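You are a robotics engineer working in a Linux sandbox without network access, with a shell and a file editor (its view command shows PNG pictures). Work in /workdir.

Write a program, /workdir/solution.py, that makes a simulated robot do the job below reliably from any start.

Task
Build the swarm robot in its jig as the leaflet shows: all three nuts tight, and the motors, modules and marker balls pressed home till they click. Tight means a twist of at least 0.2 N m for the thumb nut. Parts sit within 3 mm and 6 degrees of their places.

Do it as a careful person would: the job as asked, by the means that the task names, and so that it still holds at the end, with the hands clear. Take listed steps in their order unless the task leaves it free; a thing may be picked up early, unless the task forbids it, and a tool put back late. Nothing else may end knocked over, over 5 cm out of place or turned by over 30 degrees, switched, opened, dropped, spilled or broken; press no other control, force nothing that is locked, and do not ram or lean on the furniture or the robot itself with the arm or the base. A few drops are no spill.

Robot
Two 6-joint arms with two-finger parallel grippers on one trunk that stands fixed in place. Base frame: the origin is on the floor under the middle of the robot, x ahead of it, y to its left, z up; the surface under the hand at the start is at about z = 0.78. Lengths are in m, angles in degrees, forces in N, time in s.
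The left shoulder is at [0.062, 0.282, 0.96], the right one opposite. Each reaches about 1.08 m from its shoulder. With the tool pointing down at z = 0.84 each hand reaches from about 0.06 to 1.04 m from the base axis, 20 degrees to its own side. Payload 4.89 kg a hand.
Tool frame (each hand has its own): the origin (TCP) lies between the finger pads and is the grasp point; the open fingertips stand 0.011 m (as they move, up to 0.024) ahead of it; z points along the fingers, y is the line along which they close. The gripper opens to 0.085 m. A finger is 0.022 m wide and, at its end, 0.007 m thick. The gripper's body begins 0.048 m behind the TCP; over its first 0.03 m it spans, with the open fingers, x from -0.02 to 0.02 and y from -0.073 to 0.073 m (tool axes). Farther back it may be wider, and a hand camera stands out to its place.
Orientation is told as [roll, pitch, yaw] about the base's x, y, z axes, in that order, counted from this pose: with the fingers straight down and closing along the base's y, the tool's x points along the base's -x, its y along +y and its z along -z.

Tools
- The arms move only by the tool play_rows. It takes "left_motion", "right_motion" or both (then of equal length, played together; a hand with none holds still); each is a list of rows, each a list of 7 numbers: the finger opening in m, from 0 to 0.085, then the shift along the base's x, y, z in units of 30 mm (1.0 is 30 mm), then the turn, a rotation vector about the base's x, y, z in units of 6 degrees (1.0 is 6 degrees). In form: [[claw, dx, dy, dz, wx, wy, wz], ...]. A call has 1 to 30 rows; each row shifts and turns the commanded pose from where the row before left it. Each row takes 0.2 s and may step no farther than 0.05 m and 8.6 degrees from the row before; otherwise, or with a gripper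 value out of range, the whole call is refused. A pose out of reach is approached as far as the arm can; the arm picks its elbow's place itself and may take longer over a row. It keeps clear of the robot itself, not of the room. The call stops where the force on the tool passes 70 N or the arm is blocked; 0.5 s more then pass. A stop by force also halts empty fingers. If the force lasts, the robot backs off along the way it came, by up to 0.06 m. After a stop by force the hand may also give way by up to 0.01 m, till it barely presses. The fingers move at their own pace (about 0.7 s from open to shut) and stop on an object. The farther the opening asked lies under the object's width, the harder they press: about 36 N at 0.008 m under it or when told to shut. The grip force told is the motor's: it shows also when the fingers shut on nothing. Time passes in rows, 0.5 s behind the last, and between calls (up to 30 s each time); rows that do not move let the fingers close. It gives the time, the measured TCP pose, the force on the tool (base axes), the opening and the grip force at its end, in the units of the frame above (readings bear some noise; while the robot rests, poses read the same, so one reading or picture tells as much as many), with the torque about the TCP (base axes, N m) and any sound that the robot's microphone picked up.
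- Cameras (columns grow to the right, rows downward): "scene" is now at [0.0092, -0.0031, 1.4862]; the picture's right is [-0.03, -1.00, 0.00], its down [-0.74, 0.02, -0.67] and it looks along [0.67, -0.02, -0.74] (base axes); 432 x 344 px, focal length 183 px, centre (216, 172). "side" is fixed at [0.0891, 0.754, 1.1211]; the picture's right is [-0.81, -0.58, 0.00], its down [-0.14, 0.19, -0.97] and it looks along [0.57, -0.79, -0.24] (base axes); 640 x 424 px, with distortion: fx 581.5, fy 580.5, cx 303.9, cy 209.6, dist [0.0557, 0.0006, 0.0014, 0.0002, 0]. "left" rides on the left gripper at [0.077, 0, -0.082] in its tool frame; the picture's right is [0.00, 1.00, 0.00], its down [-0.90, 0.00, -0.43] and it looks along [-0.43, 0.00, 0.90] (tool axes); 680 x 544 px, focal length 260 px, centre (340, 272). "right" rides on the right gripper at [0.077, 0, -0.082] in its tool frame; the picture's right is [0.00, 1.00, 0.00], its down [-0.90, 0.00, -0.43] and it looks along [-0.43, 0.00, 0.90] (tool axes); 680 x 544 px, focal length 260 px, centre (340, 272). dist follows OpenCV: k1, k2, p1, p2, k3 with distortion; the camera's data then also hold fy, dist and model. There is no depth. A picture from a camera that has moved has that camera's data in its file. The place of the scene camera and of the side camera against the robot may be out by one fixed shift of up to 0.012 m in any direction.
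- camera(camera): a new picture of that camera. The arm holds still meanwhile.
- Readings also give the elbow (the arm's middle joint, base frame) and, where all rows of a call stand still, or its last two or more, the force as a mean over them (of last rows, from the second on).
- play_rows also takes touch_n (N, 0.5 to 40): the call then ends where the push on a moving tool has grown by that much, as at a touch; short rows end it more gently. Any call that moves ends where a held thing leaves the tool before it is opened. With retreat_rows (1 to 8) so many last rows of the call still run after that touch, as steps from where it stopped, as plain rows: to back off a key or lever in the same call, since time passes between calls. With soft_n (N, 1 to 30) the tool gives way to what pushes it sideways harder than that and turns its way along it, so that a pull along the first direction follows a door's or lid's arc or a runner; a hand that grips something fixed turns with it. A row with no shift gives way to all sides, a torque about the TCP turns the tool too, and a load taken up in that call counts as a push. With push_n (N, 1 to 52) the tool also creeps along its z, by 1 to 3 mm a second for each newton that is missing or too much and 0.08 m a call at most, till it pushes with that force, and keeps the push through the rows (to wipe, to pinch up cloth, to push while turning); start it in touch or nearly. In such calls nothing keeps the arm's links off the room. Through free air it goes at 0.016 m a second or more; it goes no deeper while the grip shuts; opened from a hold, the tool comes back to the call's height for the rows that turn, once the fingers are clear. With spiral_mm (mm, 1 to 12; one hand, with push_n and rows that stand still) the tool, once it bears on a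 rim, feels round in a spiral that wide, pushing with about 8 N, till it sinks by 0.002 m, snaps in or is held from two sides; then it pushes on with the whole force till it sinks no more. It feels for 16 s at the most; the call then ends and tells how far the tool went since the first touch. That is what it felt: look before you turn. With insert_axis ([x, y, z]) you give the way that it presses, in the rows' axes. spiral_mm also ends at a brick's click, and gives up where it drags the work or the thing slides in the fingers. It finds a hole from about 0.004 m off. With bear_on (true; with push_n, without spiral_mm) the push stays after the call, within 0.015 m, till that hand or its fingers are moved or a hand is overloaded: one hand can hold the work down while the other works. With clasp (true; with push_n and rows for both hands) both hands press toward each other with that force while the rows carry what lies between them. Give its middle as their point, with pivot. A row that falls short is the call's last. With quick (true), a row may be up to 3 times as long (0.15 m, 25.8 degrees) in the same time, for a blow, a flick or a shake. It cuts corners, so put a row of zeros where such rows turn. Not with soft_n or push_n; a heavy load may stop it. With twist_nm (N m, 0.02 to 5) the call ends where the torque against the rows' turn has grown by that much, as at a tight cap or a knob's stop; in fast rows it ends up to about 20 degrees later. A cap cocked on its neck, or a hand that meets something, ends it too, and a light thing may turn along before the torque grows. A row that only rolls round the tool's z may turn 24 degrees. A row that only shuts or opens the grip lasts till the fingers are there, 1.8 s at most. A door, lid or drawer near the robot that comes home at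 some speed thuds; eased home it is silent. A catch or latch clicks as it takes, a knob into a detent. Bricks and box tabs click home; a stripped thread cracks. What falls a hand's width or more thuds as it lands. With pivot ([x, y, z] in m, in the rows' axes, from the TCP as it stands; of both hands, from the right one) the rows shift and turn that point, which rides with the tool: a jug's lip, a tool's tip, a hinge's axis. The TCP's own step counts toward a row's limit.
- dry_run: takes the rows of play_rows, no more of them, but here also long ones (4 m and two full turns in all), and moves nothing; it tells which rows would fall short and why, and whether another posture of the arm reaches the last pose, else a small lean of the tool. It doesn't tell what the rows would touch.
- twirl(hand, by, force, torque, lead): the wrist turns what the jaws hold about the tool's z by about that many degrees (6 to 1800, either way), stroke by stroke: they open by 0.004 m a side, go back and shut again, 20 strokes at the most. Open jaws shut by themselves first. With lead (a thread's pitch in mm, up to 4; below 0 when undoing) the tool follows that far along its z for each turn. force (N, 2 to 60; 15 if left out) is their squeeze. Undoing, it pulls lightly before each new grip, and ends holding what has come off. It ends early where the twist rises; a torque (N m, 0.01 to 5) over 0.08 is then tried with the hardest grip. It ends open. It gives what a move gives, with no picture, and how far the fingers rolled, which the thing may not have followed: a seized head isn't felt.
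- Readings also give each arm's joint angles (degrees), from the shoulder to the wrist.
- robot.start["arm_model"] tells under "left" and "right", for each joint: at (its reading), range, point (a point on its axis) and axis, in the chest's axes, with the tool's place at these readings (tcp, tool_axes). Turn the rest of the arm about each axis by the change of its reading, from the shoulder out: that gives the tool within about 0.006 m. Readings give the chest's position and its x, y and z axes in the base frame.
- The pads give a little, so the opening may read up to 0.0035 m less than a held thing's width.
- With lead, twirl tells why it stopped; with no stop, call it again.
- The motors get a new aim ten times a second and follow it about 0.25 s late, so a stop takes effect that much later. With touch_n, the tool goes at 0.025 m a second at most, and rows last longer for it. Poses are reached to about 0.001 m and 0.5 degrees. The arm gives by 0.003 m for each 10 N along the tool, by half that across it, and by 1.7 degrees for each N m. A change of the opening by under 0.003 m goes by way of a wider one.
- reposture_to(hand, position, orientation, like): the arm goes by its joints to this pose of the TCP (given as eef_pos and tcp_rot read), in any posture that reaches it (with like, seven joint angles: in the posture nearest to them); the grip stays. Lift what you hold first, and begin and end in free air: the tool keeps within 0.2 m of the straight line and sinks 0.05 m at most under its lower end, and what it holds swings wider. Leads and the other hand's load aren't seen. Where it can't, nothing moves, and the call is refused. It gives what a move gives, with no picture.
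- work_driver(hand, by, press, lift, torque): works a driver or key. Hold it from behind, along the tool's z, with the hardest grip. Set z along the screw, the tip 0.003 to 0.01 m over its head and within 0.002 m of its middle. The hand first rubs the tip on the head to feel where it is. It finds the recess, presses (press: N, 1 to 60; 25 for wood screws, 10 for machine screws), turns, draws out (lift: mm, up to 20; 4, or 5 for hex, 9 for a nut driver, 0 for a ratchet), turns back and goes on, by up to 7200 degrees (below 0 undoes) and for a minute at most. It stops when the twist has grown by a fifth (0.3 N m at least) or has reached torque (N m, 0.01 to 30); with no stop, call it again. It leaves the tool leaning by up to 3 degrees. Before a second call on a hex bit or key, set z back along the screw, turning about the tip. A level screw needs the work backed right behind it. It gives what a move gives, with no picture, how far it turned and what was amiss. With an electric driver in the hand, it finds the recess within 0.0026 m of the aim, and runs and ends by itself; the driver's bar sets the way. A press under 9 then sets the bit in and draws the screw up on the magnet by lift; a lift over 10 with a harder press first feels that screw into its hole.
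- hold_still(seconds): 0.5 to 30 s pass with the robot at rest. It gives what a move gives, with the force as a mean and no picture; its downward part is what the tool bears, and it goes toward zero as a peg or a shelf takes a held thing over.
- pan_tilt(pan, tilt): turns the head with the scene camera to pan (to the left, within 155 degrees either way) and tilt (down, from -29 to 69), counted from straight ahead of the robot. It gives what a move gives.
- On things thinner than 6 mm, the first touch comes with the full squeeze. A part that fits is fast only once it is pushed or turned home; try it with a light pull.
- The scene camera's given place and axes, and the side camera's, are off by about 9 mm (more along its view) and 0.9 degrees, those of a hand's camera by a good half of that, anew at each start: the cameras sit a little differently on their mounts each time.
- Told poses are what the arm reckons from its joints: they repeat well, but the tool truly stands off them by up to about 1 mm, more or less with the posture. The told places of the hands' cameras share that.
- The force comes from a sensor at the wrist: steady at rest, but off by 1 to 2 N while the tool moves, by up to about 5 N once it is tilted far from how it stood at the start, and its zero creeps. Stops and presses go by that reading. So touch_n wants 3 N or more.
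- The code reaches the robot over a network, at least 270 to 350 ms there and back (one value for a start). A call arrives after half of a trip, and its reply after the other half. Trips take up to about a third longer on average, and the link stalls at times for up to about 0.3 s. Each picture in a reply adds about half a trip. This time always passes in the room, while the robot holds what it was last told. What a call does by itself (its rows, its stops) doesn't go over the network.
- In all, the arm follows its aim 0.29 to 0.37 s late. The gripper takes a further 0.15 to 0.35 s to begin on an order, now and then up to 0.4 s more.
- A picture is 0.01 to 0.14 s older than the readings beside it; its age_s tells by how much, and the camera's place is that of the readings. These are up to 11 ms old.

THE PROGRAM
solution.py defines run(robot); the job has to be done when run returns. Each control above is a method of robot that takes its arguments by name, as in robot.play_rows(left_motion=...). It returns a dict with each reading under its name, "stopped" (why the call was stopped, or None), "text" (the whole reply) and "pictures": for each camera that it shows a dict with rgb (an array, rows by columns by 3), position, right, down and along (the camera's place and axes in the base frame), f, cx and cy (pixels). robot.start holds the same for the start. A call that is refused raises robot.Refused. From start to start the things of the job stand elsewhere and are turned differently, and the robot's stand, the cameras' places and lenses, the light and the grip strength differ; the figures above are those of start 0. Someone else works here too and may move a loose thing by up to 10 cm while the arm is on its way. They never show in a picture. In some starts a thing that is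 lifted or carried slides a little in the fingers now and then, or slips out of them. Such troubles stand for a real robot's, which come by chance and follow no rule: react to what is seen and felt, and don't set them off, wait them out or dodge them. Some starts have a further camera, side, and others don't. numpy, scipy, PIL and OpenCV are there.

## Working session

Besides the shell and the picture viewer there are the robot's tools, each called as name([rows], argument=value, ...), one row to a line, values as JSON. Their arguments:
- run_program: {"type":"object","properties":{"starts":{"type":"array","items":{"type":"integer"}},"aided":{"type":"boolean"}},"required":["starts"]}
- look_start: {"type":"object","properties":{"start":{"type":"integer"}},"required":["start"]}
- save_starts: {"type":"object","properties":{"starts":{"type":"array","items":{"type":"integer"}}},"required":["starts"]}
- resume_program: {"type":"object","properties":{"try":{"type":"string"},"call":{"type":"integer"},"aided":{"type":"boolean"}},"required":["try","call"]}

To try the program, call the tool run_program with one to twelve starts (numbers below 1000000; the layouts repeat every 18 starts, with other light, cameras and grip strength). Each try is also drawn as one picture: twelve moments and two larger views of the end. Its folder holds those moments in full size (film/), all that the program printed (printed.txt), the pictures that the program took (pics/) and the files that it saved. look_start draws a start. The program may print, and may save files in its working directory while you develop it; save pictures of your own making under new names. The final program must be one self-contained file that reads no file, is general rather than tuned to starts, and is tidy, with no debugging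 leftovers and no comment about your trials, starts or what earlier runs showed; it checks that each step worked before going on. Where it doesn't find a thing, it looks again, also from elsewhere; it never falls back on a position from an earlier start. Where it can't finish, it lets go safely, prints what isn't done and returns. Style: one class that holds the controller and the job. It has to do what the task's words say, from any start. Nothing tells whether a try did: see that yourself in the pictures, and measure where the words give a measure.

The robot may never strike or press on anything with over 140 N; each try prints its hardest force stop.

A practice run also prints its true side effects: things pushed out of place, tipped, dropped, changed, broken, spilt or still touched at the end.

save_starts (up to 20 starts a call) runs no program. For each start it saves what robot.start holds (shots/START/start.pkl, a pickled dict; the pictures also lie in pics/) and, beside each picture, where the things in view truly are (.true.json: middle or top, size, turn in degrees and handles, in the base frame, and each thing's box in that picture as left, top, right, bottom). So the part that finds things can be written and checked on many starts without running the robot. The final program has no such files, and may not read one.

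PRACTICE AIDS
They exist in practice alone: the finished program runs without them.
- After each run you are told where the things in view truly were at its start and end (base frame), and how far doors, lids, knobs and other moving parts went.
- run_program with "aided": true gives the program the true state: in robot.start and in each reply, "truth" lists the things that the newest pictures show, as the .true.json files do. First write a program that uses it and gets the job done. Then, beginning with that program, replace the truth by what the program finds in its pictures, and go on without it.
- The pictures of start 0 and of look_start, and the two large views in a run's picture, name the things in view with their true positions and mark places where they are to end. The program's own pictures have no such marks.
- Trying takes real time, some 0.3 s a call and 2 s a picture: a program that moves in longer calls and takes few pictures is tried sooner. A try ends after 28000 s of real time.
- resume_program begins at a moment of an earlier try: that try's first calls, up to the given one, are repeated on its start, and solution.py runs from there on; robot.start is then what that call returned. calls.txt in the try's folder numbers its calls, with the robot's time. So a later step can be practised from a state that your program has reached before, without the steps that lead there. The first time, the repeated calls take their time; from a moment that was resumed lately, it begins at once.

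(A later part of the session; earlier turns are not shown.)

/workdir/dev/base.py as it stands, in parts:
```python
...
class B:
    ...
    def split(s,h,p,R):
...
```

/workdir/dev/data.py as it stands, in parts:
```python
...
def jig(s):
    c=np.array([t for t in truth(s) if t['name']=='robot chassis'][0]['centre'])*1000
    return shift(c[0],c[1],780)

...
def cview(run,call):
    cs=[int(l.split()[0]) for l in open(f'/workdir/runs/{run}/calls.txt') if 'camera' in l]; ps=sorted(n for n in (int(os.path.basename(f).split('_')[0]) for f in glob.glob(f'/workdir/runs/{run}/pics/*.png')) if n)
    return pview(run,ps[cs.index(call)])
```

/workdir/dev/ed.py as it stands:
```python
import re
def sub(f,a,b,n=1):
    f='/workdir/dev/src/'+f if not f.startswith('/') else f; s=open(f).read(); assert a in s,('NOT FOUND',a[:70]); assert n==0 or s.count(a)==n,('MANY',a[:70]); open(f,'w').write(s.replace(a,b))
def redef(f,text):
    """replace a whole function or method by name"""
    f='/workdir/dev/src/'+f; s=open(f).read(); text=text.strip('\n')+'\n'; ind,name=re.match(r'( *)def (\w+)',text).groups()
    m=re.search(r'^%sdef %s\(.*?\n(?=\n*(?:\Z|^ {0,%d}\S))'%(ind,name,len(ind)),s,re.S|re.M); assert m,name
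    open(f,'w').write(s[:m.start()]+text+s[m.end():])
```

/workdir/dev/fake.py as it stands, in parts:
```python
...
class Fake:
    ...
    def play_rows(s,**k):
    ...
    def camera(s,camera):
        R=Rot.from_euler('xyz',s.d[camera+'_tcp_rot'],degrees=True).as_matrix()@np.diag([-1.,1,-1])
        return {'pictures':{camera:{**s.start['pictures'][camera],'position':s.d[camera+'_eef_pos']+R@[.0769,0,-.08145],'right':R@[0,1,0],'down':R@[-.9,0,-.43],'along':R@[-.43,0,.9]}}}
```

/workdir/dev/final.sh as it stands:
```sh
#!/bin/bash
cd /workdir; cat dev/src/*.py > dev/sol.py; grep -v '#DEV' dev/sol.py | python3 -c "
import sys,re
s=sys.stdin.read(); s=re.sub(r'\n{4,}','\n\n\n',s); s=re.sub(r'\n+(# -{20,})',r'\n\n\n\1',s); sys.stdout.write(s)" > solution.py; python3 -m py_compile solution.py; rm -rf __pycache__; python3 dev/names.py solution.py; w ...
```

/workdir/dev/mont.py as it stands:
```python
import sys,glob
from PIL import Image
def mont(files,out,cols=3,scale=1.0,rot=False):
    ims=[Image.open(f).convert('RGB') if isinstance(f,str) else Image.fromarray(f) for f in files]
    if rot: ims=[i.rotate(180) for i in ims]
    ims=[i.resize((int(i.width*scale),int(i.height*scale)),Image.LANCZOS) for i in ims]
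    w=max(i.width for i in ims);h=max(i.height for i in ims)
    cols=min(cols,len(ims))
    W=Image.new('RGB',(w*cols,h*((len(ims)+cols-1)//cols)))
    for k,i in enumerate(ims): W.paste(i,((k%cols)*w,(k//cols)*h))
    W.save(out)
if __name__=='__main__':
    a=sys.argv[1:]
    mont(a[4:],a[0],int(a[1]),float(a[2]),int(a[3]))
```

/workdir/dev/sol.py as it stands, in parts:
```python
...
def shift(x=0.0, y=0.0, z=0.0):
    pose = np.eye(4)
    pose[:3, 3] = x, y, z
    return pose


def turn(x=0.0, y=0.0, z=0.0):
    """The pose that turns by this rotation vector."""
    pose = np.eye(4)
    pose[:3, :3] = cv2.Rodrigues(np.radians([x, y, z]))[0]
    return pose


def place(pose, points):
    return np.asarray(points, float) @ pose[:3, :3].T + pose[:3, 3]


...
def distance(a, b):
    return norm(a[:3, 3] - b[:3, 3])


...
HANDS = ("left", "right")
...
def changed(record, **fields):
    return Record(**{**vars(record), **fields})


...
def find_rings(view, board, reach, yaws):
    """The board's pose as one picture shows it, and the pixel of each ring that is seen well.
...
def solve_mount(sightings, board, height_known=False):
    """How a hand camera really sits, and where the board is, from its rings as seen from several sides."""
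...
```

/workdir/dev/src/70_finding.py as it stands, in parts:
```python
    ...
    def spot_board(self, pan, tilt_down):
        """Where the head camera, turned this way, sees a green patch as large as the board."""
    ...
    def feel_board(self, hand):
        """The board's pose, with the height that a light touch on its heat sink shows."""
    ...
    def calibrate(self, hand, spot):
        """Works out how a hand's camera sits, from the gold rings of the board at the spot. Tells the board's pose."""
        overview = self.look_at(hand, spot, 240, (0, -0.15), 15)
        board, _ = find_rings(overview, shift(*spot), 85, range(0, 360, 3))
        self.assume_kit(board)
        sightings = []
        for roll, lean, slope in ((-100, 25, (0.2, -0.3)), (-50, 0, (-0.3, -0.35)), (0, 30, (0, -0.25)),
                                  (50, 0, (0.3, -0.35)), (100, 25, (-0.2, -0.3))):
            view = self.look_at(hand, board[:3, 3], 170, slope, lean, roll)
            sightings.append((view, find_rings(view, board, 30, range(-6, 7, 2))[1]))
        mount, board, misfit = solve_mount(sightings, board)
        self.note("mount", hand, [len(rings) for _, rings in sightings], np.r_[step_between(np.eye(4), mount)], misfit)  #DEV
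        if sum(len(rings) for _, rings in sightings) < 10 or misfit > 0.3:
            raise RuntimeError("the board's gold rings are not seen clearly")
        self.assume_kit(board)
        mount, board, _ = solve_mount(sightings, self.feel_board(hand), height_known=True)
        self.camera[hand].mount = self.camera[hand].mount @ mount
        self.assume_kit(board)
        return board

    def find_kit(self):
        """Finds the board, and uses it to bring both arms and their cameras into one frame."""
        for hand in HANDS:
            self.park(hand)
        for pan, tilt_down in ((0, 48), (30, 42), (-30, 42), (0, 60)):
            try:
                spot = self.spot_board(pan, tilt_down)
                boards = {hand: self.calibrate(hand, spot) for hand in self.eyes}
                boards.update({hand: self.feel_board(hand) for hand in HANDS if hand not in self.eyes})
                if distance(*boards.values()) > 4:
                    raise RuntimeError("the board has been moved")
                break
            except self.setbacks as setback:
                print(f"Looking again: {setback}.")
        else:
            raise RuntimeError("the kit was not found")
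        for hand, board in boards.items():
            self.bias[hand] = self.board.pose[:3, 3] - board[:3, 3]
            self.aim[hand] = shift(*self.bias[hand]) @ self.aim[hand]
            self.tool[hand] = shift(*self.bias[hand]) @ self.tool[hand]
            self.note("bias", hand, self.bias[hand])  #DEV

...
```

View /workdir/dev/o.png

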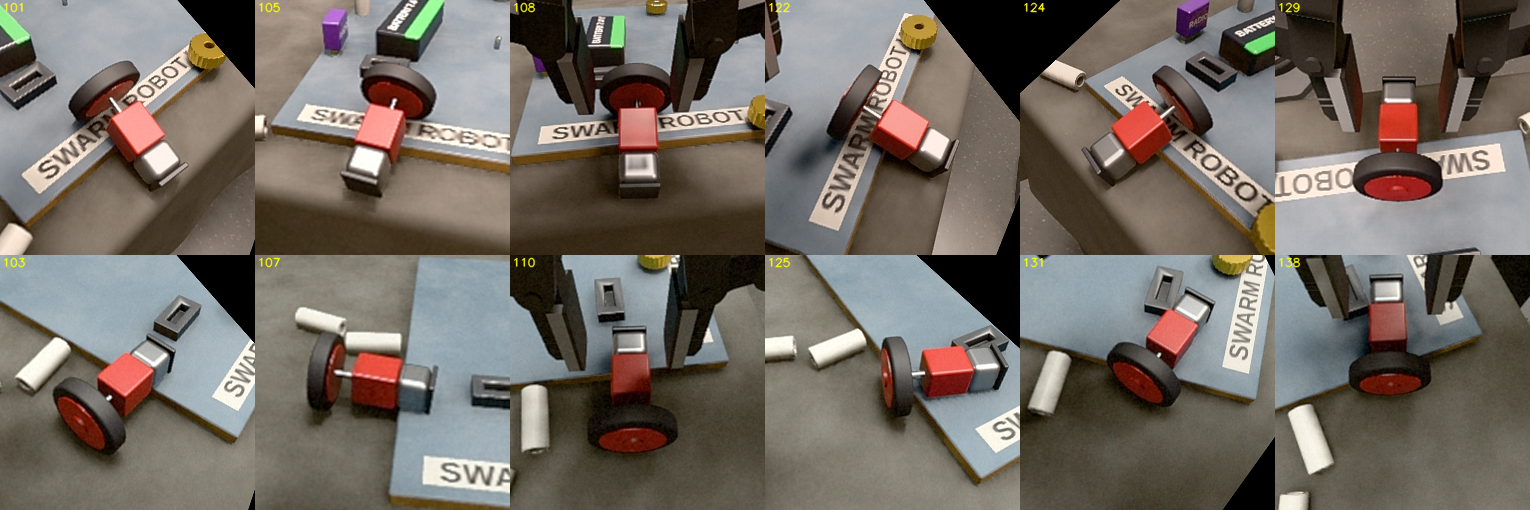

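```bash
cd /workdir/dev && cat > n3.py <<'E'
import numpy as np
def run(robot):
    h='left'; g=0.011
    def show(tag,r):
        T=robot.camera(camera=h)['truth']; p=np.array(r[h+'_eef_pos']); t=min((t for t in T if t['name']=='gear motor'),key=lambda t:np.linalg.norm(np.array(t['centre'])-p))
        print(tag,r['t'],p[2],r[h+'_grip_width'],r[h+'_finger_force'],r[h+'_force'],(r['stopped'] or '')[:60],r.get('heard') or '',((np.array(t['centre'])-p)*1000).round(),t['tilt'])
    show('start',robot.start)
    for i,(n,dz) in enumerate([(3,4),(1,10),(1,10),(1,10),(1,10),(1,10),(3,0)]):
        show('lift',robot.play_rows(left_motion=[[g,0,0,dz/30,0,0,0]]*n))
E
cp n3.py ../solution.py
```

```text
(no output)
```

resume_program(try="028_start1004", call=111, aided=true)

```text
start 1004: the program ran to its end; ended at 239 s after 15 calls; force stops 0; side effects: none; picture: runs/032_start1004/film.png
truly, at the start (base frame, m): battery pack middle [0.675, 0.417, 0.8], turned -7.0 degrees; spacer middle [0.544, 0.5, 0.787], turned -162.0 degrees; spacer middle [0.712, 0.468, 0.807], turned -141.0 degrees; spacer middle [0.524, 0.159, 0.798], turned -47.0 degrees; circuit board middle [0.68, -0.105, 0.82], turned -90.0 degrees; gear motor middle [0.544, 0.408, 0.801], turned 173.0 degrees; gear motor middle [0.549, -0.233, 0.801], turned -31.0 degrees; thumb nut middle [0.775, 0.35, 0.796], turned -94.0 degrees; thumb nut middle [0.659, 0.226, 0.796], turned 113.0 degrees; thumb nut middle [0.555, 0.323, 0.796], turned 178.0 degrees; radio module middle [0.645, 0.469, 0.803], turned -176.0 degrees; sensor module middle [0.693, -0.347, 0.786], turned -167.0 degrees; marker ball middle [0.809, -0.153, 0.802], turned -82.0 degrees; marker ball middle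 [0.659, -0.234, 0.802], turned 93.0 degrees; marker ball middle [0.525, 0.019, 0.793], turned 53.0 degrees; robot chassis middle [0.68, 0.08, 0.823], turned -90.0 degrees
truly, at the end (base frame, m): battery pack middle [0.675, 0.417, 0.8], turned -7.0 degrees; spacer middle [0.544, 0.5, 0.787], turned -162.0 degrees; spacer middle [0.712, 0.468, 0.807], turned -141.0 degrees; spacer middle [0.524, 0.159, 0.798], turned -47.0 degrees; circuit board middle [0.68, -0.105, 0.82], turned -90.0 degrees; gear motor middle [0.544, 0.407, 0.801], turned 173.0 degrees; gear motor middle [0.549, -0.233, 0.801], turned -31.0 degrees; thumb nut middle [0.775, 0.35, 0.796], turned -94.0 degrees; thumb nut middle [0.659, 0.226, 0.796], turned 113.0 degrees; thumb nut middle [0.555, 0.323, 0.796], turned 178.0 degrees; radio module middle [0.645, 0.469, 0.803], turned -176.0 degrees; sensor module middle [0.693, -0.347, 0.786], turned -167.0 degrees; marker ball middle [0.809, -0.153, 0.802], turned -82.0 degrees; marker ball middle [0.659, -0.234, 0.802], turned 93.0 degrees; marker ball middle [0.525, 0.019, 0.793], turned 53.0 degrees; robot chassis middle [0.68, 0.08, 0.823], turned -90.0 degrees
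start 225.1 0.8214 0.0199 30.9 [0.8, 0.0, 0.2]   [ 10.  -1. -20.] 21
lift 227.2 0.8337 0.0112 0.0 [0.6, 0.3, -0.5]   [ 11.  -2. -33.] 21
lift 228.8 0.8337 0.0112 0.2 [0.7, -0.3, -0.1] stopped in row 1 (left hand): the held thing left the tool;   [ 11.  -2. -33.] 21
lift 230.6 0.8436 0.0112 0.1 [0.6, 0.2, -0.4]   [ 11.  -2. -43.] 21
lift 232.4 0.854 0.0112 0.1 [0.9, -0.6, -0.5]   [ 11.  -2. -53.] 21
lift 234.2 0.8637 0.0112 0.0 [0.6, -0.4, -0.4]   [ 11.  -2. -63.] 21
lift 236.0 0.8738 0.0112 0.0 [0.3, -0.3, -0.6]   [ 11.  -2. -73.] 21
lift 238.1 0.8738 0.0112 0.2 [0.2, 0.4, -0.4]   [ 11.  -2. -73.] 21
```

```bash
cd /workdir; awk '$1>=150 && $1<=260 {printf "%s:%.0f%s ",$1,$2,substr($4,1,1)}' runs/028_start1009/calls.txt
```

```text
150:286c 151:288p 152:289c 153:291p 154:291c 155:296p 156:300p 157:300c 158:303p 159:303c 160:305p 161:306c 162:308p 163:309p 164:310c 165:312p 166:313c 167:315p 168:315c 169:317p 170:318c 171:320p 172:320c 173:323p 174:323c 175:325p 176:326c 177:328p 178:328c 179:330p 180:331c 181:340p 182:343p 183:344c 184:346p 185:347c 186:349p 187:349c 188:352p 189:354p 190:354c 191:356p 192:358p 193:360p 194:362p 195:364p 196:368p 197:371p 198:371c 199:373p 200:375p 201:377p 202:379p 203:380p 204:384p 205:384c 206:387p 207:387c 208:390p 209:390c 210:394p 211:397p 212:398c 213:400p 214:401c 215:403p 216:404c 217:406p 218:408p 219:408c 220:410p 221:413p 222:415p 223:417p 224:418p 225:424p 226:428p 227:428c 228:430p 229:432p 230:434p 231:440p 232:442p 233:443p 234:447p 235:450p 236:453p 237:455p 238:457p 239:458p 240:463p 241:468p 242:468c 243:471p 244:471c 245:474p 246:474c 247:478p 248:482p 249:483c 250:486p 251:486c 252:488p 253:489c 254:493p 255:498p 256:501p 257:501c 258:503p 259:505p 260:507p 
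```

```bash
cd /workdir/dev && export OMP_NUM_THREADS=1 OPENBLAS_NUM_THREADS=1 && awk '$1>=260 && $1<=275 {printf "%s:%.0f%s ",$1,$2,substr($4,1,1)}' ../runs/028_start1009/calls.txt; cat > t34.py <<'E'
from data import *
R='028_start1009'
cs=[int(l.split()[0]) for l in open(f'/workdir/runs/{R}/calls.txt') if 'camera' in l]
n2=cs[cs.index(257)+1]
ims=[cview(R,n).rgb[130:480,150:530] for n in (219,227,257,n2)]
cv2.imwrite('o.png',np.hstack(ims)[...,::-1])
E
python t34.py
```

```text
260:507p 261:509p 262:510p 263:515p 264:518p 265:518c 266:520p 267:523p 268:525p 269:527p 270:529p 271:531p 272:532p 273:534p 274:535c 275:537p 
```

View /workdir/dev/o.png

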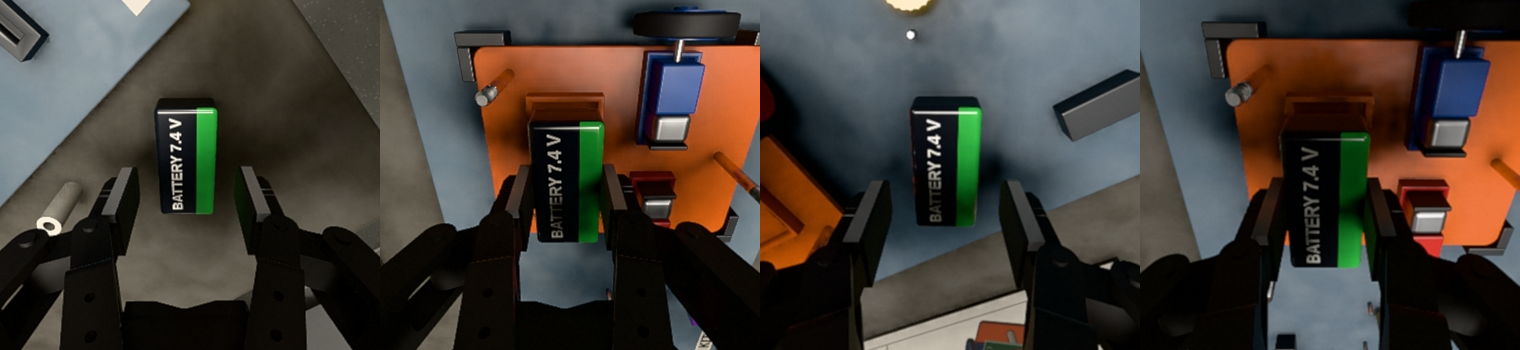

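```bash
cd /workdir/dev && export OMP_NUM_THREADS=1 OPENBLAS_NUM_THREADS=1 && cat > t38.py <<'E'
from data import *
rng=np.random.default_rng(0)
for s in range(1000,1012):
    R=f'028_start{s}'; J=jig(s); true=place(J,(0,-185,21.3)); line=f'{s}'
    for calls in ((6,8,10,12,14,16),(25,27,29,31,33,35)):
        cs=[int(l.split()[0]) for l in open(f'/workdir/runs/{R}/calls.txt') if 'camera' in l]; k=1 if calls[0]==6 else 7
        V0=[cview(R,n) for n in cs[k:k+6]]
        if len({v.hand for v in V0})>1: continue
        for v in V0: v.clear[340:]=0
        def cal(V):
            board,_=find_rings(V[0],shift(*true+[*rng.uniform(-40,40,2),0]),85,range(0,360,3))
            S=[(v,find_rings(v,board,30,range(-6,7,2))[1]) for v in V[1:]]
            m,b,e=solve_mount(S,board); return m,b,e,sum(len(r) for _,r in S)
        m0,b0,e,n=cal(V0); line+=f' | {V0[0].hand} {m0[:3,3].round()} n={n} e={e:.2f} :'
        for z in (-32,-22,22,32):
            P=shift(*rng.normal(0,8,2),z)@turn(*rng.normal(0,1.3,3))
            m,b,e,n=cal([changed(v,pose=v.pose@m0@inv(P)) for v in V0]); line+=f' {n}/{distance(m,P):.1f}'
    print(line,flush=True)
E
time python t38.py
```

```text
1000 | left [-3. -1. 16.] n=14 e=0.06 : 14/0.0 10/0.1 14/0.0 14/0.0 | right [-3. -4. 19.] n=15 e=0.09 : 15/0.1 10/0.3 15/0.0 14/0.0
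1001 | left [  6.   4. -10.] n=14 e=0.06 : 14/0.1 14/0.1 14/0.4 14/0.1 | right [-2.  7.  7.] n=15 e=0.08 : 15/0.4 15/0.0 15/0.0 15/0.0
1002 | left [ 4. -1. -5.] n=14 e=0.05 : 14/0.1 14/0.1 12/0.1 14/0.0 | right [ 6. -1. 13.] n=15 e=0.05 : 15/0.1 15/0.1 15/0.0 15/0.0
1003 | left [-2. -2.  5.] n=15 e=0.04 : 15/0.1 15/0.0 15/0.0 15/0.1 | right [ 1.  0. -0.] n=15 e=0.03 : 15/0.1 15/0.0 15/0.0 15/0.1
1004 | left [-1.  3.  2.] n=14 e=0.06 : 14/0.1 9/0.2 14/0.1 10/0.4 | right [1. 3. 2.] n=15 e=0.06 : 15/0.1 15/0.0 15/0.1 15/0.1
1005 | left [-2. -3. 10.] n=15 e=0.07 : 15/0.1 15/0.0 15/0.0 15/0.0 | right [ 3.  2. -6.] n=15 e=0.07 : 15/0.1 15/0.0 15/0.0 15/0.3
1006 | left [-2. -1.  4.] n=15 e=0.05 : 15/0.1 15/0.1 15/0.0 15/0.0 | right [-3.  1.  2.] n=15 e=0.08 : 15/0.0 15/0.0 15/0.1 15/0.0
1007 | left [ 2. -8.  3.] n=15 e=0.04 : 15/0.0 15/0.0 15/0.0 15/0.1 | right [-3.  4.  9.] n=15 e=0.08 : 15/0.1 15/0.0 15/0.1 15/0.0
1008 | left [-5.  1.  1.] n=15 e=0.07 : 15/0.1 15/0.1 15/0.0 14/0.0 | right [-0. -1.  8.] n=15 e=0.07 : 15/0.0 15/0.0 15/0.0 15/0.0
1009 | left [ 2.  2. -5.] n=15 e=0.06 : 15/0.1 15/0.0 15/0.1 15/0.1 | right [1. 0. 7.] n=15 e=0.05 : 15/0.1 15/0.0 15/0.0 15/0.0
1010 | left [0. 1. 8.] n=15 e=0.07 : 15/0.1 14/0.1 15/0.0 15/0.1 | right [  1.   3. -10.] n=15 e=0.06 : 15/0.0 15/0.1 15/0.1 15/0.1
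1011 | left [-5. -0. 10.] n=15 e=0.05 : 15/0.2 15/0.1 15/0.2 15/0.1 | right [ 2. -1.  3.] n=15 e=0.05 : 15/0.0 15/0.1 15/0.0 15/0.0
real	1m25.412s
user	1m23.351s
sys	0m1.900s
```

```bash
cd /workdir/dev && export OMP_NUM_THREADS=1 OPENBLAS_NUM_THREADS=1 && python - <<'E'
from ed import *
sub('70_finding.py','find_rings(view, board, 30, range(-6, 7, 2))','find_rings(view, board, 45, range(-6, 7, 2))')
sub('70_finding.py','''        """Finds the board, and uses it to bring both arms and their cameras into one frame."""
''','''        """Finds the board, and uses it to bring both arms and their cameras, or failing that one, into one frame."""
''')
sub('70_finding.py','''        for pan, tilt_down in ((0, 48), (30, 42), (-30, 42), (0, 60)):
            try:
                spot = self.spot_board(pan, tilt_down)
                boards = {hand: self.calibrate(hand, spot) for hand in self.eyes}
                boards.update({hand: self.feel_board(hand) for hand in HANDS if hand not in self.eyes})
''','''        for pan, tilt_down, eyes in ((0, 48, self.eyes), (30, 42, self.eyes), (-30, 42, self.eyes), (0, 60, self.eyes),
                                     (0, 48, self.eyes[:1]), (0, 48, self.eyes[-1:])):
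            try:
                spot = self.spot_board(pan, tilt_down)
                boards = {hand: self.calibrate(hand, spot) for hand in eyes}
                boards.update({hand: self.feel_board(hand) for hand in HANDS if hand not in eyes})
''')
sub('70_finding.py','''            raise RuntimeError("the kit was not found")
''','''            raise RuntimeError("the kit was not found")
        self.eyes = eyes
''')
E
./final.sh
```

```text
long: []
1585 solution.py
```

run_program(starts=[1000,1012,1013,1014,1015,1016,1017,1018,1019,1020,1021,1022])

```text
start 1000: the program ran to its end; ended at 1579 s after 560 calls; force stops 0; side effects: none; picture: runs/033_start1000/film.png
truly, at the start (base frame, m): battery pack middle [0.703, 0.409, 0.8], turned 63.0 degrees; spacer middle [0.626, 0.12, 0.807], turned -31.0 degrees; spacer middle [0.55, 0.391, 0.807], turned 31.0 degrees; spacer middle [0.473, 0.194, 0.807], turned 83.0 degrees; circuit board middle [0.58, -0.155, 0.82], turned -90.0 degrees; gear motor middle [0.444, 0.317, 0.801], turned -57.0 degrees; gear motor middle [0.613, -0.426, 0.796], turned -30.0 degrees; thumb nut middle [0.629, 0.415, 0.796], turned 146.0 degrees; thumb nut middle [0.699, 0.097, 0.796], turned 75.0 degrees; thumb nut middle [0.632, 0.163, 0.796], turned -83.0 degrees; radio module middle [0.454, 0.16, 0.803], turned -141.0 degrees; sensor module middle [0.546, -0.403, 0.794], turned 68.0 degrees; marker ball middle [0.604, -0.354, 0.802], turned -122.0 degrees; marker ball middle [0.416, -0.305, 0.793], turned -179.0 degrees; marker ball middle [0.705, -0.434, 0.793], turned -107.0 degrees; robot chassis middle [0.58, 0.03, 0.823], turned -90.0 degrees
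truly, at the end (base frame, m): battery pack middle [0.613, 0.03, 0.817], turned -89.0 degrees; spacer middle [0.642, 0.08, 0.823], turned 11.0 degrees; spacer middle [0.518, 0.03, 0.823], turned -15.0 degrees; spacer middle [0.642, -0.02, 0.823], turned 26.0 degrees; circuit board middle [0.58, 0.03, 0.862], turned -90.0 degrees; gear motor middle [0.558, 0.077, 0.816], turned -90.0 degrees; gear motor middle [0.559, -0.017, 0.816], turned -90.0 degrees; thumb nut middle [0.519, 0.03, 0.85], turned 28.0 degrees; thumb nut middle [0.642, 0.08, 0.85], turned -23.0 degrees; thumb nut middle [0.643, -0.02, 0.85], turned -141.0 degrees; radio module middle [0.58, 0.071, 0.859], turned 90.0 degrees; sensor module middle [0.58, -0.012, 0.859], turned 90.0 degrees; marker ball middle [0.648, 0.03, 0.883], turned -90.0 degrees; marker ball middle [0.518, 0.082, 0.877], turned -142.0 degrees; marker ball middle [0.518, -0.022, 0.889], turned -62.0 degrees
The swarm robot is built.

start 1012: the program ran to its end; ended at 1611 s after 580 calls; force stops 0; side effects: none; picture: runs/033_start1012/film.png
truly, at the start (base frame, m): battery pack middle [0.588, 0.358, 0.8], turned -145.0 degrees; spacer middle [0.564, 0.292, 0.807], turned -138.0 degrees; spacer middle [0.728, 0.144, 0.807], turned 147.0 degrees; spacer middle [0.806, -0.062, 0.807], turned 42.0 degrees; circuit board middle [0.68, -0.205, 0.82], turned -90.0 degrees; gear motor middle [0.537, 0.142, 0.801], turned 148.0 degrees; gear motor middle [0.688, -0.337, 0.805], turned -142.0 degrees; thumb nut middle [0.552, -0.041, 0.796], turned -24.0 degrees; thumb nut middle [0.722, 0.244, 0.796], turned 145.0 degrees; thumb nut middle [0.802, 0.114, 0.796], turned -142.0 degrees; radio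 module middle [0.776, 0.411, 0.792], turned -21.0 degrees; sensor module middle [0.521, -0.124, 0.794], turned 173.0 degrees; marker ball middle [0.577, -0.277, 0.802], turned 149.0 degrees; marker ball middle [0.804, -0.128, 0.802], turned 180.0 degrees; marker ball middle [0.618, -0.483, 0.793], turned -34.0 degrees; robot chassis middle [0.68, -0.02, 0.823], turned -90.0 degrees
truly, at the end (base frame, m): battery pack middle [0.713, -0.019, 0.817], turned -90.0 degrees; spacer middle [0.618, -0.02, 0.823], turned -176.0 degrees; spacer middle [0.742, -0.071, 0.823], turned 130.0 degrees; spacer middle [0.743, 0.03, 0.823], turned 55.0 degrees; circuit board middle [0.68, -0.02, 0.862], turned -90.0 degrees; gear motor middle [0.658, 0.027, 0.816], turned -91.0 degrees; gear motor middle [0.658, -0.067, 0.816], turned -90.0 degrees; thumb nut middle [0.742, -0.07, 0.85], turned -5.0 degrees; thumb nut middle [0.618, -0.02, 0.85], turned 57.0 degrees; thumb nut middle [0.742, 0.03, 0.85], turned -168.0 degrees; radio module middle [0.68, 0.023, 0.859], turned -90.0 degrees; sensor module middle [0.679, -0.062, 0.859], turned -90.0 degrees; marker ball middle [0.618, 0.033, 0.877], turned -180.0 degrees; marker ball middle [0.748, -0.02, 0.883], turned -165.0 degrees; marker ball middle [0.617, -0.071, 0.889], turned -5.0 degrees
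The swarm robot is built.

start 1013: the program ran to its end; ended at 1734 s after 645 calls; force stops 0; side effects: none; picture: runs/033_start1013/film.png
truly, at the start (base frame, m): battery pack middle [0.639, 0.506, 0.796], turned 61.0 degrees; spacer middle [0.852, 0.165, 0.807], turned -130.0 degrees; spacer middle [0.857, 0.061, 0.807], turned 142.0 degrees; spacer middle [0.617, 0.103, 0.807], turned -88.0 degrees; circuit board middle [0.73, -0.105, 0.82], turned -90.0 degrees; gear motor middle [0.669, 0.376, 0.805], turned 6.0 degrees; gear motor middle [0.838, -0.334, 0.801], turned 119.0 degrees; thumb nut middle [0.578, 0.326, 0.787], turned -59.0 degrees; thumb nut middle [0.591, 0.276, 0.789], turned -169.0 degrees; thumb nut middle [0.73, 0.425, 0.796], turned 47.0 degrees; radio module middle [0.72, 0.511, 0.794], turned -177.0 degrees; sensor module middle [0.58, -0.333, 0.794], turned 81.0 degrees; marker ball middle [0.584, 0.02, 0.793], turned 86.0 degrees; marker ball middle [0.586, -0.04, 0.789], turned -74.0 degrees; marker ball middle [0.632, -0.376, 0.793], turned -55.0 degrees; robot chassis middle [0.73, 0.08, 0.823], turned -90.0 degrees
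truly, at the end (base frame, m): battery pack middle [0.763, 0.08, 0.817], turned -90.0 degrees; spacer middle [0.792, 0.129, 0.823], turned -99.0 degrees; spacer middle [0.792, 0.03, 0.823], turned 149.0 degrees; spacer middle [0.669, 0.08, 0.823], turned -86.0 degrees; circuit board middle [0.73, 0.08, 0.862], turned -90.0 degrees; gear motor middle [0.709, 0.127, 0.816], turned -90.0 degrees; gear motor middle [0.708, 0.033, 0.816], turned -90.0 degrees; thumb nut middle [0.792, 0.03, 0.85], turned -165.0 degrees; thumb nut middle [0.793, 0.13, 0.85], turned 144.0 degrees; thumb nut middle [0.668, 0.08, 0.85], turned -64.0 degrees; radio module middle [0.73, 0.122, 0.859], turned 89.0 degrees; sensor module middle [0.73, 0.038, 0.859], turned 89.0 degrees; marker ball middle [0.798, 0.08, 0.883], turned 96.0 degrees; marker ball middle [0.668, 0.133, 0.877], turned 119.0 degrees; marker ball middle [0.668, 0.029, 0.889], turned -19.0 degrees
Trying the red motor again: it does not click this side up.
The swarm robot is built.

start 1014: the program ran to its end; ended at 1604 s after 573 calls; force stops 0; side effects: none; picture: runs/033_start1014/film.png
truly, at the start (base frame, m): battery pack middle [0.612, 0.2, 0.8], turned -119.0 degrees; spacer middle [0.751, 0.161, 0.807], turned 8.0 degrees; spacer middle [0.604, -0.068, 0.807], turned -147.0 degrees; spacer middle [0.64, 0.415, 0.807], turned 150.0 degrees; circuit board middle [0.63, -0.155, 0.82], turned -90.0 degrees; gear motor middle [0.717, 0.382, 0.805], turned 145.0 degrees; gear motor middle [0.701, -0.38, 0.801], turned 24.0 degrees; thumb nut middle [0.52, 0.266, 0.796], turned 146.0 degrees; thumb nut middle [0.47, 0.007, 0.787], turned -122.0 degrees; thumb nut middle [0.742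, 0.005, 0.796], turned -168.0 degrees; radio module middle [0.67, 0.136, 0.803], turned 180.0 degrees; sensor module middle [0.542, -0.365, 0.803], turned -84.0 degrees; marker ball middle [0.525, -0.086, 0.802], turned 129.0 degrees; marker ball middle [0.609, -0.306, 0.802], turned -95.0 degrees; marker ball middle [0.476, -0.063, 0.793], turned -8.0 degrees; robot chassis middle [0.63, 0.03, 0.823], turned -90.0 degrees
truly, at the end (base frame, m): battery pack middle [0.662, 0.029, 0.817], turned -91.0 degrees; spacer middle [0.693, 0.079, 0.823], turned 29.0 degrees; spacer middle [0.692, -0.021, 0.823], turned -89.0 degrees; spacer middle [0.569, 0.03, 0.823], turned 101.0 degrees; circuit board middle [0.63, 0.03, 0.862], turned -90.0 degrees; gear motor middle [0.608, 0.077, 0.816], turned -90.0 degrees; gear motor middle [0.608, -0.017, 0.816], turned -90.0 degrees; thumb nut middle [0.568, 0.03, 0.85], turned 64.0 degrees; thumb nut middle [0.692, -0.02, 0.85], turned -132.0 degrees; thumb nut middle [0.692, 0.08, 0.85], turned 143.0 degrees; radio module middle [0.631, 0.072, 0.859], turned -90.0 degrees; sensor module middle [0.63, -0.012, 0.859], turned 89.0 degrees; marker ball middle [0.698, 0.029, 0.883], turned 134.0 degrees; marker ball middle [0.568, -0.022, 0.889], turned -64.0 degrees; marker ball middle [0.569, 0.082, 0.877], turned 7.0 degrees
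The swarm robot is built.

start 1015: the program ran to its end; ended at 2064 s after 609 calls; force stops 0; side effects: none; picture: runs/033_start1015/film.png
truly, at the start (base frame, m): battery pack middle [0.752, 0.349, 0.8], turned 113.0 degrees; spacer middle [0.599, 0.424, 0.807], turned 162.0 degrees; spacer middle [0.749, -0.01, 0.807], turned -131.0 degrees; spacer middle [0.651, 0.422, 0.807], turned 162.0 degrees; circuit board middle [0.63, -0.155, 0.82], turned -90.0 degrees; gear motor middle [0.644, 0.168, 0.805], turned -141.0 degrees; gear motor middle [0.698, -0.426, 0.796], turned 142.0 degrees; thumb nut middle [0.722, 0.142, 0.796], turned 33.0 degrees; thumb nut middle [0.715, 0.426, 0.796], turned 87.0 degrees; thumb nut middle [0.518, 0.297, 0.796], turned -20.0 degrees; radio module middle [0.521, 0.451, 0.794], turned 14.0 degrees; sensor module middle [0.633, -0.354, 0.803], turned -164.0 degrees; marker ball middle [0.586, -0.417, 0.793], turned -107.0 degrees; marker ball middle [0.755, -0.295, 0.802], turned -50.0 degrees; marker ball middle [0.486, -0.218, 0.789], turned -74.0 degrees; robot chassis middle [0.63, 0.03, 0.823], turned -90.0 degrees
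truly, at the end (base frame, m): battery pack middle [0.662, 0.029, 0.817], turned -91.0 degrees; spacer middle [0.568, 0.03, 0.823], turned 112.0 degrees; spacer middle [0.693, 0.079, 0.823], turned -96.0 degrees; spacer middle [0.691, -0.021, 0.823], turned 121.0 degrees; circuit board middle [0.63, 0.029, 0.862], turned -91.0 degrees; gear motor middle [0.608, 0.077, 0.816], turned -90.0 degrees; gear motor middle [0.608, -0.017, 0.816], turned -90.0 degrees; thumb nut middle [0.692, 0.079, 0.85], turned -93.0 degrees; thumb nut middle [0.568, 0.03, 0.85], turned -13.0 degrees; thumb nut middle [0.692, -0.021, 0.85], turned -114.0 degrees; radio module middle [0.63, 0.072, 0.859], turned -91.0 degrees; sensor module middle [0.629, -0.012, 0.859], turned -91.0 degrees; marker ball middle [0.567, -0.022, 0.889], turned -70.0 degrees; marker ball middle [0.698, 0.028, 0.883], turned -28.0 degrees; marker ball middle [0.568, 0.082, 0.877], turned -111.0 degrees
The swarm robot is built.

start 1016: the program ran to its end; ended at 1775 s after 609 calls; force stops 0; side effects: none; picture: runs/033_start1016/film.png
truly, at the start (base frame, m): battery pack middle [0.752, 0.49, 0.8], turned 42.0 degrees; spacer middle [0.525, 0.282, 0.798], turned 82.0 degrees; spacer middle [0.617, 0.499, 0.807], turned 135.0 degrees; spacer middle [0.537, 0.447, 0.798], turned -34.0 degrees; circuit board middle [0.68, -0.055, 0.82], turned -90.0 degrees; gear motor middle [0.602, 0.265, 0.805], turned 167.0 degrees; gear motor middle [0.587, -0.305, 0.796], turned -22.0 degrees; thumb nut middle [0.566, 0.503, 0.796], turned 67.0 degrees; thumb nut middle [0.608, 0.445, 0.796], turned 163.0 degrees; thumb nut middle [0.796, 0.01, 0.796], turned 30.0 degrees; radio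 module middle [0.713, 0.566, 0.794], turned 81.0 degrees; sensor module middle [0.685, -0.186, 0.803], turned -21.0 degrees; marker ball middle [0.653, 0.035, 0.802], turned 36.0 degrees; marker ball middle [0.716, -0.265, 0.802], turned 10.0 degrees; marker ball middle [0.535, -0.169, 0.789], turned -100.0 degrees; robot chassis middle [0.68, 0.13, 0.823], turned -90.0 degrees
truly, at the end (base frame, m): battery pack middle [0.712, 0.129, 0.817], turned -91.0 degrees; spacer middle [0.743, 0.179, 0.823], turned 89.0 degrees; spacer middle [0.618, 0.13, 0.823], turned 101.0 degrees; spacer middle [0.741, 0.079, 0.823], turned -68.0 degrees; circuit board middle [0.68, 0.129, 0.862], turned -90.0 degrees; gear motor middle [0.658, 0.177, 0.816], turned -90.0 degrees; gear motor middle [0.658, 0.083, 0.816], turned -90.0 degrees; thumb nut middle [0.618, 0.13, 0.85], turned -52.0 degrees; thumb nut middle [0.742, 0.08, 0.85], turned 5.0 degrees; thumb nut middle [0.742, 0.18, 0.85], turned -8.0 degrees; radio module middle [0.68, 0.171, 0.859], turned -90.0 degrees; sensor module middle [0.68, 0.088, 0.859], turned 89.0 degrees; marker ball middle [0.748, 0.129, 0.883], turned -67.0 degrees; marker ball middle [0.618, 0.078, 0.889], turned 40.0 degrees; marker ball middle [0.618, 0.182, 0.877], turned 23.0 degrees
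The swarm robot is built.

start 1017: the program ran to its end; ended at 2460 s after 802 calls; force stops 0; side effects: none; picture: runs/033_start1017/film.png
truly, at the start (base frame, m): battery pack middle [0.653, 0.353, 0.8], turned 36.0 degrees; spacer middle [0.471, 0.187, 0.798], turned -101.0 degrees; spacer middle [0.581, 0.09, 0.807], turned -30.0 degrees; spacer middle [0.648, 0.442, 0.798], turned -162.0 degrees; circuit board middle [0.63, -0.205, 0.82], turned -90.0 degrees; gear motor middle [0.727, 0.14, 0.805], turned 109.0 degrees; gear motor middle [0.521, -0.4, 0.801], turned -81.0 degrees; thumb nut middle [0.488, 0.33, 0.789], turned 154.0 degrees; thumb nut middle [0.663, 0.097, 0.796], turned -43.0 degrees; thumb nut middle [0.491, 0.232, 0.791], turned 99.0 degrees; radio module middle [0.486, 0.059, 0.794], turned 69.0 degrees; sensor module middle [0.697, -0.445, 0.794], turned -10.0 degrees; marker ball middle [0.475, -0.178, 0.793], turned 94.0 degrees; marker ball middle [0.46, -0.408, 0.793], turned -38.0 degrees; marker ball middle [0.716, -0.304, 0.802], turned -141.0 degrees; robot chassis middle [0.63, -0.02, 0.823], turned -90.0 degrees
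truly, at the end (base frame, m): battery pack middle [0.663, -0.021, 0.817], turned -90.0 degrees; spacer middle [0.693, -0.07, 0.823], turned -120.0 degrees; spacer middle [0.693, 0.029, 0.823], turned 83.0 degrees; spacer middle [0.569, -0.021, 0.823], turned 148.0 degrees; circuit board middle [0.63, -0.021, 0.862], turned -90.0 degrees; gear motor middle [0.608, 0.026, 0.816], turned -90.0 degrees; gear motor middle [0.608, -0.068, 0.816], turned -90.0 degrees; thumb nut middle [0.569, -0.021, 0.85], turned 48.0 degrees; thumb nut middle [0.692, 0.029, 0.85], turned 3.0 degrees; thumb nut middle [0.693, -0.071, 0.85], turned 30.0 degrees; radio module middle [0.63, 0.021, 0.859], turned 91.0 degrees; sensor module middle [0.63, -0.062, 0.859], turned 90.0 degrees; marker ball middle [0.698, -0.02, 0.883], turned 96.0 degrees; marker ball middle [0.23, -0.023, 0.055], turned -180.0 degrees; marker ball middle [0.568, 0.031, 0.877], turned -109.0 degrees
Trying the marker ball again: it slipped out of the fingers.
Stopping: no marker ball was found. Not done: marker ball.

start 1018: the program ran to its end; ended at 1751 s after 576 calls; force stops 0; side effects: none; picture: runs/033_start1018/film.png
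truly, at the start (base frame, m): battery pack middle [0.703, 0.409, 0.8], turned 63.0 degrees; spacer middle [0.626, 0.12, 0.807], turned -31.0 degrees; spacer middle [0.55, 0.391, 0.807], turned 31.0 degrees; spacer middle [0.473, 0.194, 0.807], turned 83.0 degrees; circuit board middle [0.58, -0.155, 0.82], turned -90.0 degrees; gear motor middle [0.444, 0.317, 0.801], turned -57.0 degrees; gear motor middle [0.613, -0.426, 0.796], turned -30.0 degrees; thumb nut middle [0.629, 0.415, 0.796], turned 146.0 degrees; thumb nut middle [0.699, 0.097, 0.796], turned 75.0 degrees; thumb nut middle [0.632, 0.163, 0.796], turned -83.0 degrees; radio module middle [0.454, 0.16, 0.803], turned -141.0 degrees; sensor module middle [0.546, -0.403, 0.794], turned 68.0 degrees; marker ball middle [0.604, -0.354, 0.802], turned -122.0 degrees; marker ball middle [0.416, -0.305, 0.793], turned -179.0 degrees; marker ball middle [0.705, -0.434, 0.793], turned -107.0 degrees; robot chassis middle [0.58, 0.03, 0.823], turned -90.0 degrees
truly, at the end (base frame, m): battery pack middle [0.612, 0.029, 0.817], turned -91.0 degrees; spacer middle [0.642, 0.079, 0.823], turned 10.0 degrees; spacer middle [0.517, 0.03, 0.823], turned -27.0 degrees; spacer middle [0.641, -0.021, 0.823], turned 17.0 degrees; circuit board middle [0.579, 0.03, 0.862], turned -90.0 degrees; gear motor middle [0.557, 0.077, 0.816], turned -90.0 degrees; gear motor middle [0.557, -0.017, 0.816], turned -90.0 degrees; thumb nut middle [0.517, 0.03, 0.85], turned 47.0 degrees; thumb nut middle [0.641, 0.079, 0.85], turned 26.0 degrees; thumb nut middle [0.641, -0.021, 0.85], turned -93.0 degrees; radio module middle [0.579, 0.072, 0.859], turned 90.0 degrees; sensor module middle [0.578, -0.012, 0.859], turned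 89.0 degrees; marker ball middle [0.647, 0.03, 0.883], turned -88.0 degrees; marker ball middle [0.517, 0.082, 0.877], turned -142.0 degrees; marker ball middle [0.516, -0.022, 0.889], turned -59.0 degrees
The swarm robot is built.

start 1019: the program ran to its end; ended at 1651 s after 643 calls; force stops 0; side effects: none; picture: runs/033_start1019/film.png
truly, at the start (base frame, m): battery pack middle [0.582, 0.263, 0.8], turned 118.0 degrees; spacer middle [0.63, 0.1, 0.807], turned 26.0 degrees; spacer middle [0.416, 0.074, 0.807], turned 155.0 degrees; spacer middle [0.387, 0.395, 0.787], turned -135.0 degrees; circuit board middle [0.53, -0.205, 0.82], turned -90.0 degrees; gear motor middle [0.462, 0.397, 0.796], turned -178.0 degrees; gear motor middle [0.566, -0.478, 0.796], turned 0.0 degrees; thumb nut middle [0.649, -0.025, 0.796], turned 92.0 degrees; thumb nut middle [0.388, 0.266, 0.789], turned -170.0 degrees; thumb nut middle [0.493, 0.181, 0.796], turned 6.0 degrees; radio module middle [0.41, 0.222, 0.803], turned -100.0 degrees; sensor module middle [0.407, -0.283, 0.803], turned 167.0 degrees; marker ball middle [0.645, -0.149, 0.802], turned 83.0 degrees; marker ball middle [0.385, -0.237, 0.793], turned 77.0 degrees; marker ball middle [0.387, -0.099, 0.793], turned -3.0 degrees; robot leaflet middle [0.81, -0.1, 0.913], turned -80.0 degrees
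truly, at the end (base frame, m): battery pack middle [0.562, -0.02, 0.817], turned -90.0 degrees; spacer middle [0.593, 0.029, 0.823], turned 60.0 degrees; spacer middle [0.593, -0.071, 0.823], turned 155.0 degrees; spacer middle [0.469, -0.02, 0.823], turned -107.0 degrees; circuit board middle [0.531, -0.021, 0.862], turned -90.0 degrees; gear motor middle [0.509, 0.027, 0.816], turned -91.0 degrees; gear motor middle [0.508, -0.067, 0.816], turned -90.0 degrees; thumb nut middle [0.593, 0.029, 0.85], turned 62.0 degrees; thumb nut middle [0.469, -0.02, 0.85], turned 73.0 degrees; thumb nut middle [0.592, -0.071, 0.85], turned -82.0 degrees; radio module middle [0.531, 0.022, 0.859], turned -90.0 degrees; sensor module middle [0.531, -0.063, 0.859], turned -90.0 degrees; marker ball middle [0.599, -0.021, 0.883], turned 112.0 degrees; marker ball middle [0.469, -0.072, 0.889], turned 126.0 degrees; marker ball middle [0.469, 0.032, 0.877], turned -11.0 degrees
Trying the marker ball again: it is no longer where it was.
Trying the marker ball again: it is no longer where it was.
The swarm robot is built.

start 1020: the program ran to its end; ended at 1908 s after 593 calls; force stops 0; side effects: none; picture: runs/033_start1020/film.png
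truly, at the start (base frame, m): battery pack middle [0.493, 0.116, 0.799], turned 117.0 degrees; spacer middle [0.49, 0.352, 0.798], turned 115.0 degrees; spacer middle [0.679, 0.361, 0.807], turned -149.0 degrees; spacer middle [0.529, -0.109, 0.807], turned -36.0 degrees; circuit board middle [0.63, -0.205, 0.82], turned -90.0 degrees; gear motor middle [0.665, 0.25, 0.805], turned 0.0 degrees; gear motor middle [0.492, -0.357, 0.801], turned -4.0 degrees; thumb nut middle [0.573, 0.1, 0.796], turned 120.0 degrees; thumb nut middle [0.531, 0.269, 0.796], turned 107.0 degrees; thumb nut middle [0.561, 0.393, 0.792], turned -174.0 degrees; radio module middle [0.742, 0.067, 0.803], turned 82.0 degrees; sensor module middle [0.514, -0.3, 0.803], turned -116.0 degrees; marker ball middle [0.684, -0.452, 0.793], turned 149.0 degrees; marker ball middle [0.496, -0.455, 0.793], turned -15.0 degrees; marker ball middle [0.586, -0.352, 0.802], turned -124.0 degrees; robot chassis middle [0.63, -0.02, 0.823], turned -90.0 degrees
truly, at the end (base frame, m): battery pack middle [0.662, -0.021, 0.817], turned -91.0 degrees; spacer middle [0.568, -0.02, 0.823], turned 78.0 degrees; spacer middle [0.691, -0.071, 0.823], turned 169.0 degrees; spacer middle [0.692, 0.029, 0.823], turned -21.0 degrees; circuit board middle [0.629, -0.02, 0.862], turned -91.0 degrees; gear motor middle [0.608, 0.027, 0.816], turned -90.0 degrees; gear motor middle [0.607, -0.067, 0.816], turned -90.0 degrees; thumb nut middle [0.692, 0.029, 0.85], turned 85.0 degrees; thumb nut middle [0.691, -0.071, 0.85], turned 16.0 degrees; thumb nut middle [0.567, -0.02, 0.85], turned -157.0 degrees; radio module middle [0.629, 0.022, 0.859], turned 89.0 degrees; sensor module middle [0.628, -0.062, 0.859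], turned -90.0 degrees; marker ball middle [0.566, -0.071, 0.889], turned -173.0 degrees; marker ball middle [0.568, 0.033, 0.877], turned 41.0 degrees; marker ball middle [0.697, -0.021, 0.883], turned -90.0 degrees
The swarm robot is built.

start 1021: the program ran to its end; ended at 1707 s after 606 calls; force stops 0; side effects: none; picture: runs/033_start1021/film.png
truly, at the start (base frame, m): battery pack middle [0.691, 0.533, 0.791], turned -14.0 degrees; spacer middle [0.597, 0.525, 0.798], turned 130.0 degrees; spacer middle [0.465, 0.093, 0.807], turned 61.0 degrees; spacer middle [0.431, -0.017, 0.798], turned 65.0 degrees; circuit board middle [0.58, -0.105, 0.82], turned -90.0 degrees; gear motor middle [0.618, 0.342, 0.805], turned 89.0 degrees; gear motor middle [0.504, -0.361, 0.796], turned -69.0 degrees; thumb nut middle [0.621, 0.451, 0.796], turned -139.0 degrees; thumb nut middle [0.518, 0.228, 0.796], turned 12.0 degrees; thumb nut middle [0.551, 0.297, 0.796], turned 176.0 degrees; radio module middle [0.674, 0.22, 0.803], turned 42.0 degrees; sensor module middle [0.457, -0.284, 0.803], turned -113.0 degrees; marker ball middle [0.47, -0.01, 0.802], turned 26.0 degrees; marker ball middle [0.663, -0.211, 0.802], turned 101.0 degrees; marker ball middle [0.686, -0.17, 0.802], turned 127.0 degrees; robot chassis middle [0.58, 0.08, 0.823], turned -90.0 degrees
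truly, at the end (base frame, m): battery pack middle [0.612, 0.08, 0.817], turned -90.0 degrees; spacer middle [0.518, 0.08, 0.823], turned 80.0 degrees; spacer middle [0.643, 0.129, 0.823], turned 99.0 degrees; spacer middle [0.642, 0.029, 0.823], turned 58.0 degrees; circuit board middle [0.581, 0.08, 0.862], turned -90.0 degrees; gear motor middle [0.559, 0.127, 0.816], turned -90.0 degrees; gear motor middle [0.558, 0.033, 0.816], turned -91.0 degrees; thumb nut middle [0.518, 0.08, 0.85], turned 116.0 degrees; thumb nut middle [0.643, 0.129, 0.85], turned -44.0 degrees; thumb nut middle [0.642, 0.029, 0.85], turned 69.0 degrees; radio module middle [0.581, 0.122, 0.859], turned -91.0 degrees; sensor module middle [0.581, 0.038, 0.859], turned -91.0 degrees; marker ball middle [0.649, 0.08, 0.883], turned -2.0 degrees; marker ball middle [0.519, 0.028, 0.889], turned 81.0 degrees; marker ball middle [0.519, 0.132, 0.877], turned 158.0 degrees
Trying the marker ball again: it is no longer where it was.
The swarm robot is built.

start 1022: the program ran to its end; ended at 1697 s after 628 calls; force stops 0; side effects: none; picture: runs/033_start1022/film.png
truly, at the start (base frame, m): battery pack middle [0.675, 0.417, 0.8], turned -7.0 degrees; spacer middle [0.544, 0.5, 0.787], turned -162.0 degrees; spacer middle [0.712, 0.468, 0.807], turned -140.0 degrees; spacer middle [0.524, 0.159, 0.798], turned -47.0 degrees; circuit board middle [0.68, -0.105, 0.82], turned -90.0 degrees; gear motor middle [0.544, 0.408, 0.801], turned 173.0 degrees; gear motor middle [0.549, -0.233, 0.801], turned -31.0 degrees; thumb nut middle [0.775, 0.35, 0.796], turned -94.0 degrees; thumb nut middle [0.659, 0.226, 0.796], turned 113.0 degrees; thumb nut middle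 [0.555, 0.323, 0.796], turned 178.0 degrees; radio module middle [0.645, 0.469, 0.803], turned -176.0 degrees; sensor module middle [0.694, -0.347, 0.786], turned -167.0 degrees; marker ball middle [0.809, -0.153, 0.802], turned -82.0 degrees; marker ball middle [0.659, -0.234, 0.802], turned 94.0 degrees; marker ball middle [0.525, 0.019, 0.793], turned 53.0 degrees; robot chassis middle [0.68, 0.08, 0.823], turned -90.0 degrees
truly, at the end (base frame, m): battery pack middle [0.713, 0.079, 0.817], turned -90.0 degrees; spacer middle [0.619, 0.08, 0.823], turned 5.0 degrees; spacer middle [0.742, 0.03, 0.823], turned -180.0 degrees; spacer middle [0.742, 0.129, 0.823], turned -23.0 degrees; circuit board middle [0.681, 0.08, 0.862], turned -90.0 degrees; gear motor middle [0.659, 0.127, 0.816], turned -90.0 degrees; gear motor middle [0.658, 0.033, 0.816], turned -90.0 degrees; thumb nut middle [0.742, 0.03, 0.85], turned 161.0 degrees; thumb nut middle [0.743, 0.13, 0.85], turned 31.0 degrees; thumb nut middle [0.618, 0.08, 0.85], turned 88.0 degrees; radio module middle [0.681, 0.122, 0.859], turned 90.0 degrees; sensor module middle [0.681, 0.038, 0.859], turned 89.0 degrees; marker ball middle [0.619, 0.132, 0.877], turned -66.0 degrees; marker ball middle [0.619, 0.028, 0.889], turned 100.0 degrees; marker ball middle [0.749, 0.08, 0.883], turned 46.0 degrees
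Trying the marker ball again: it is no longer where it was.
The swarm robot is built.
```

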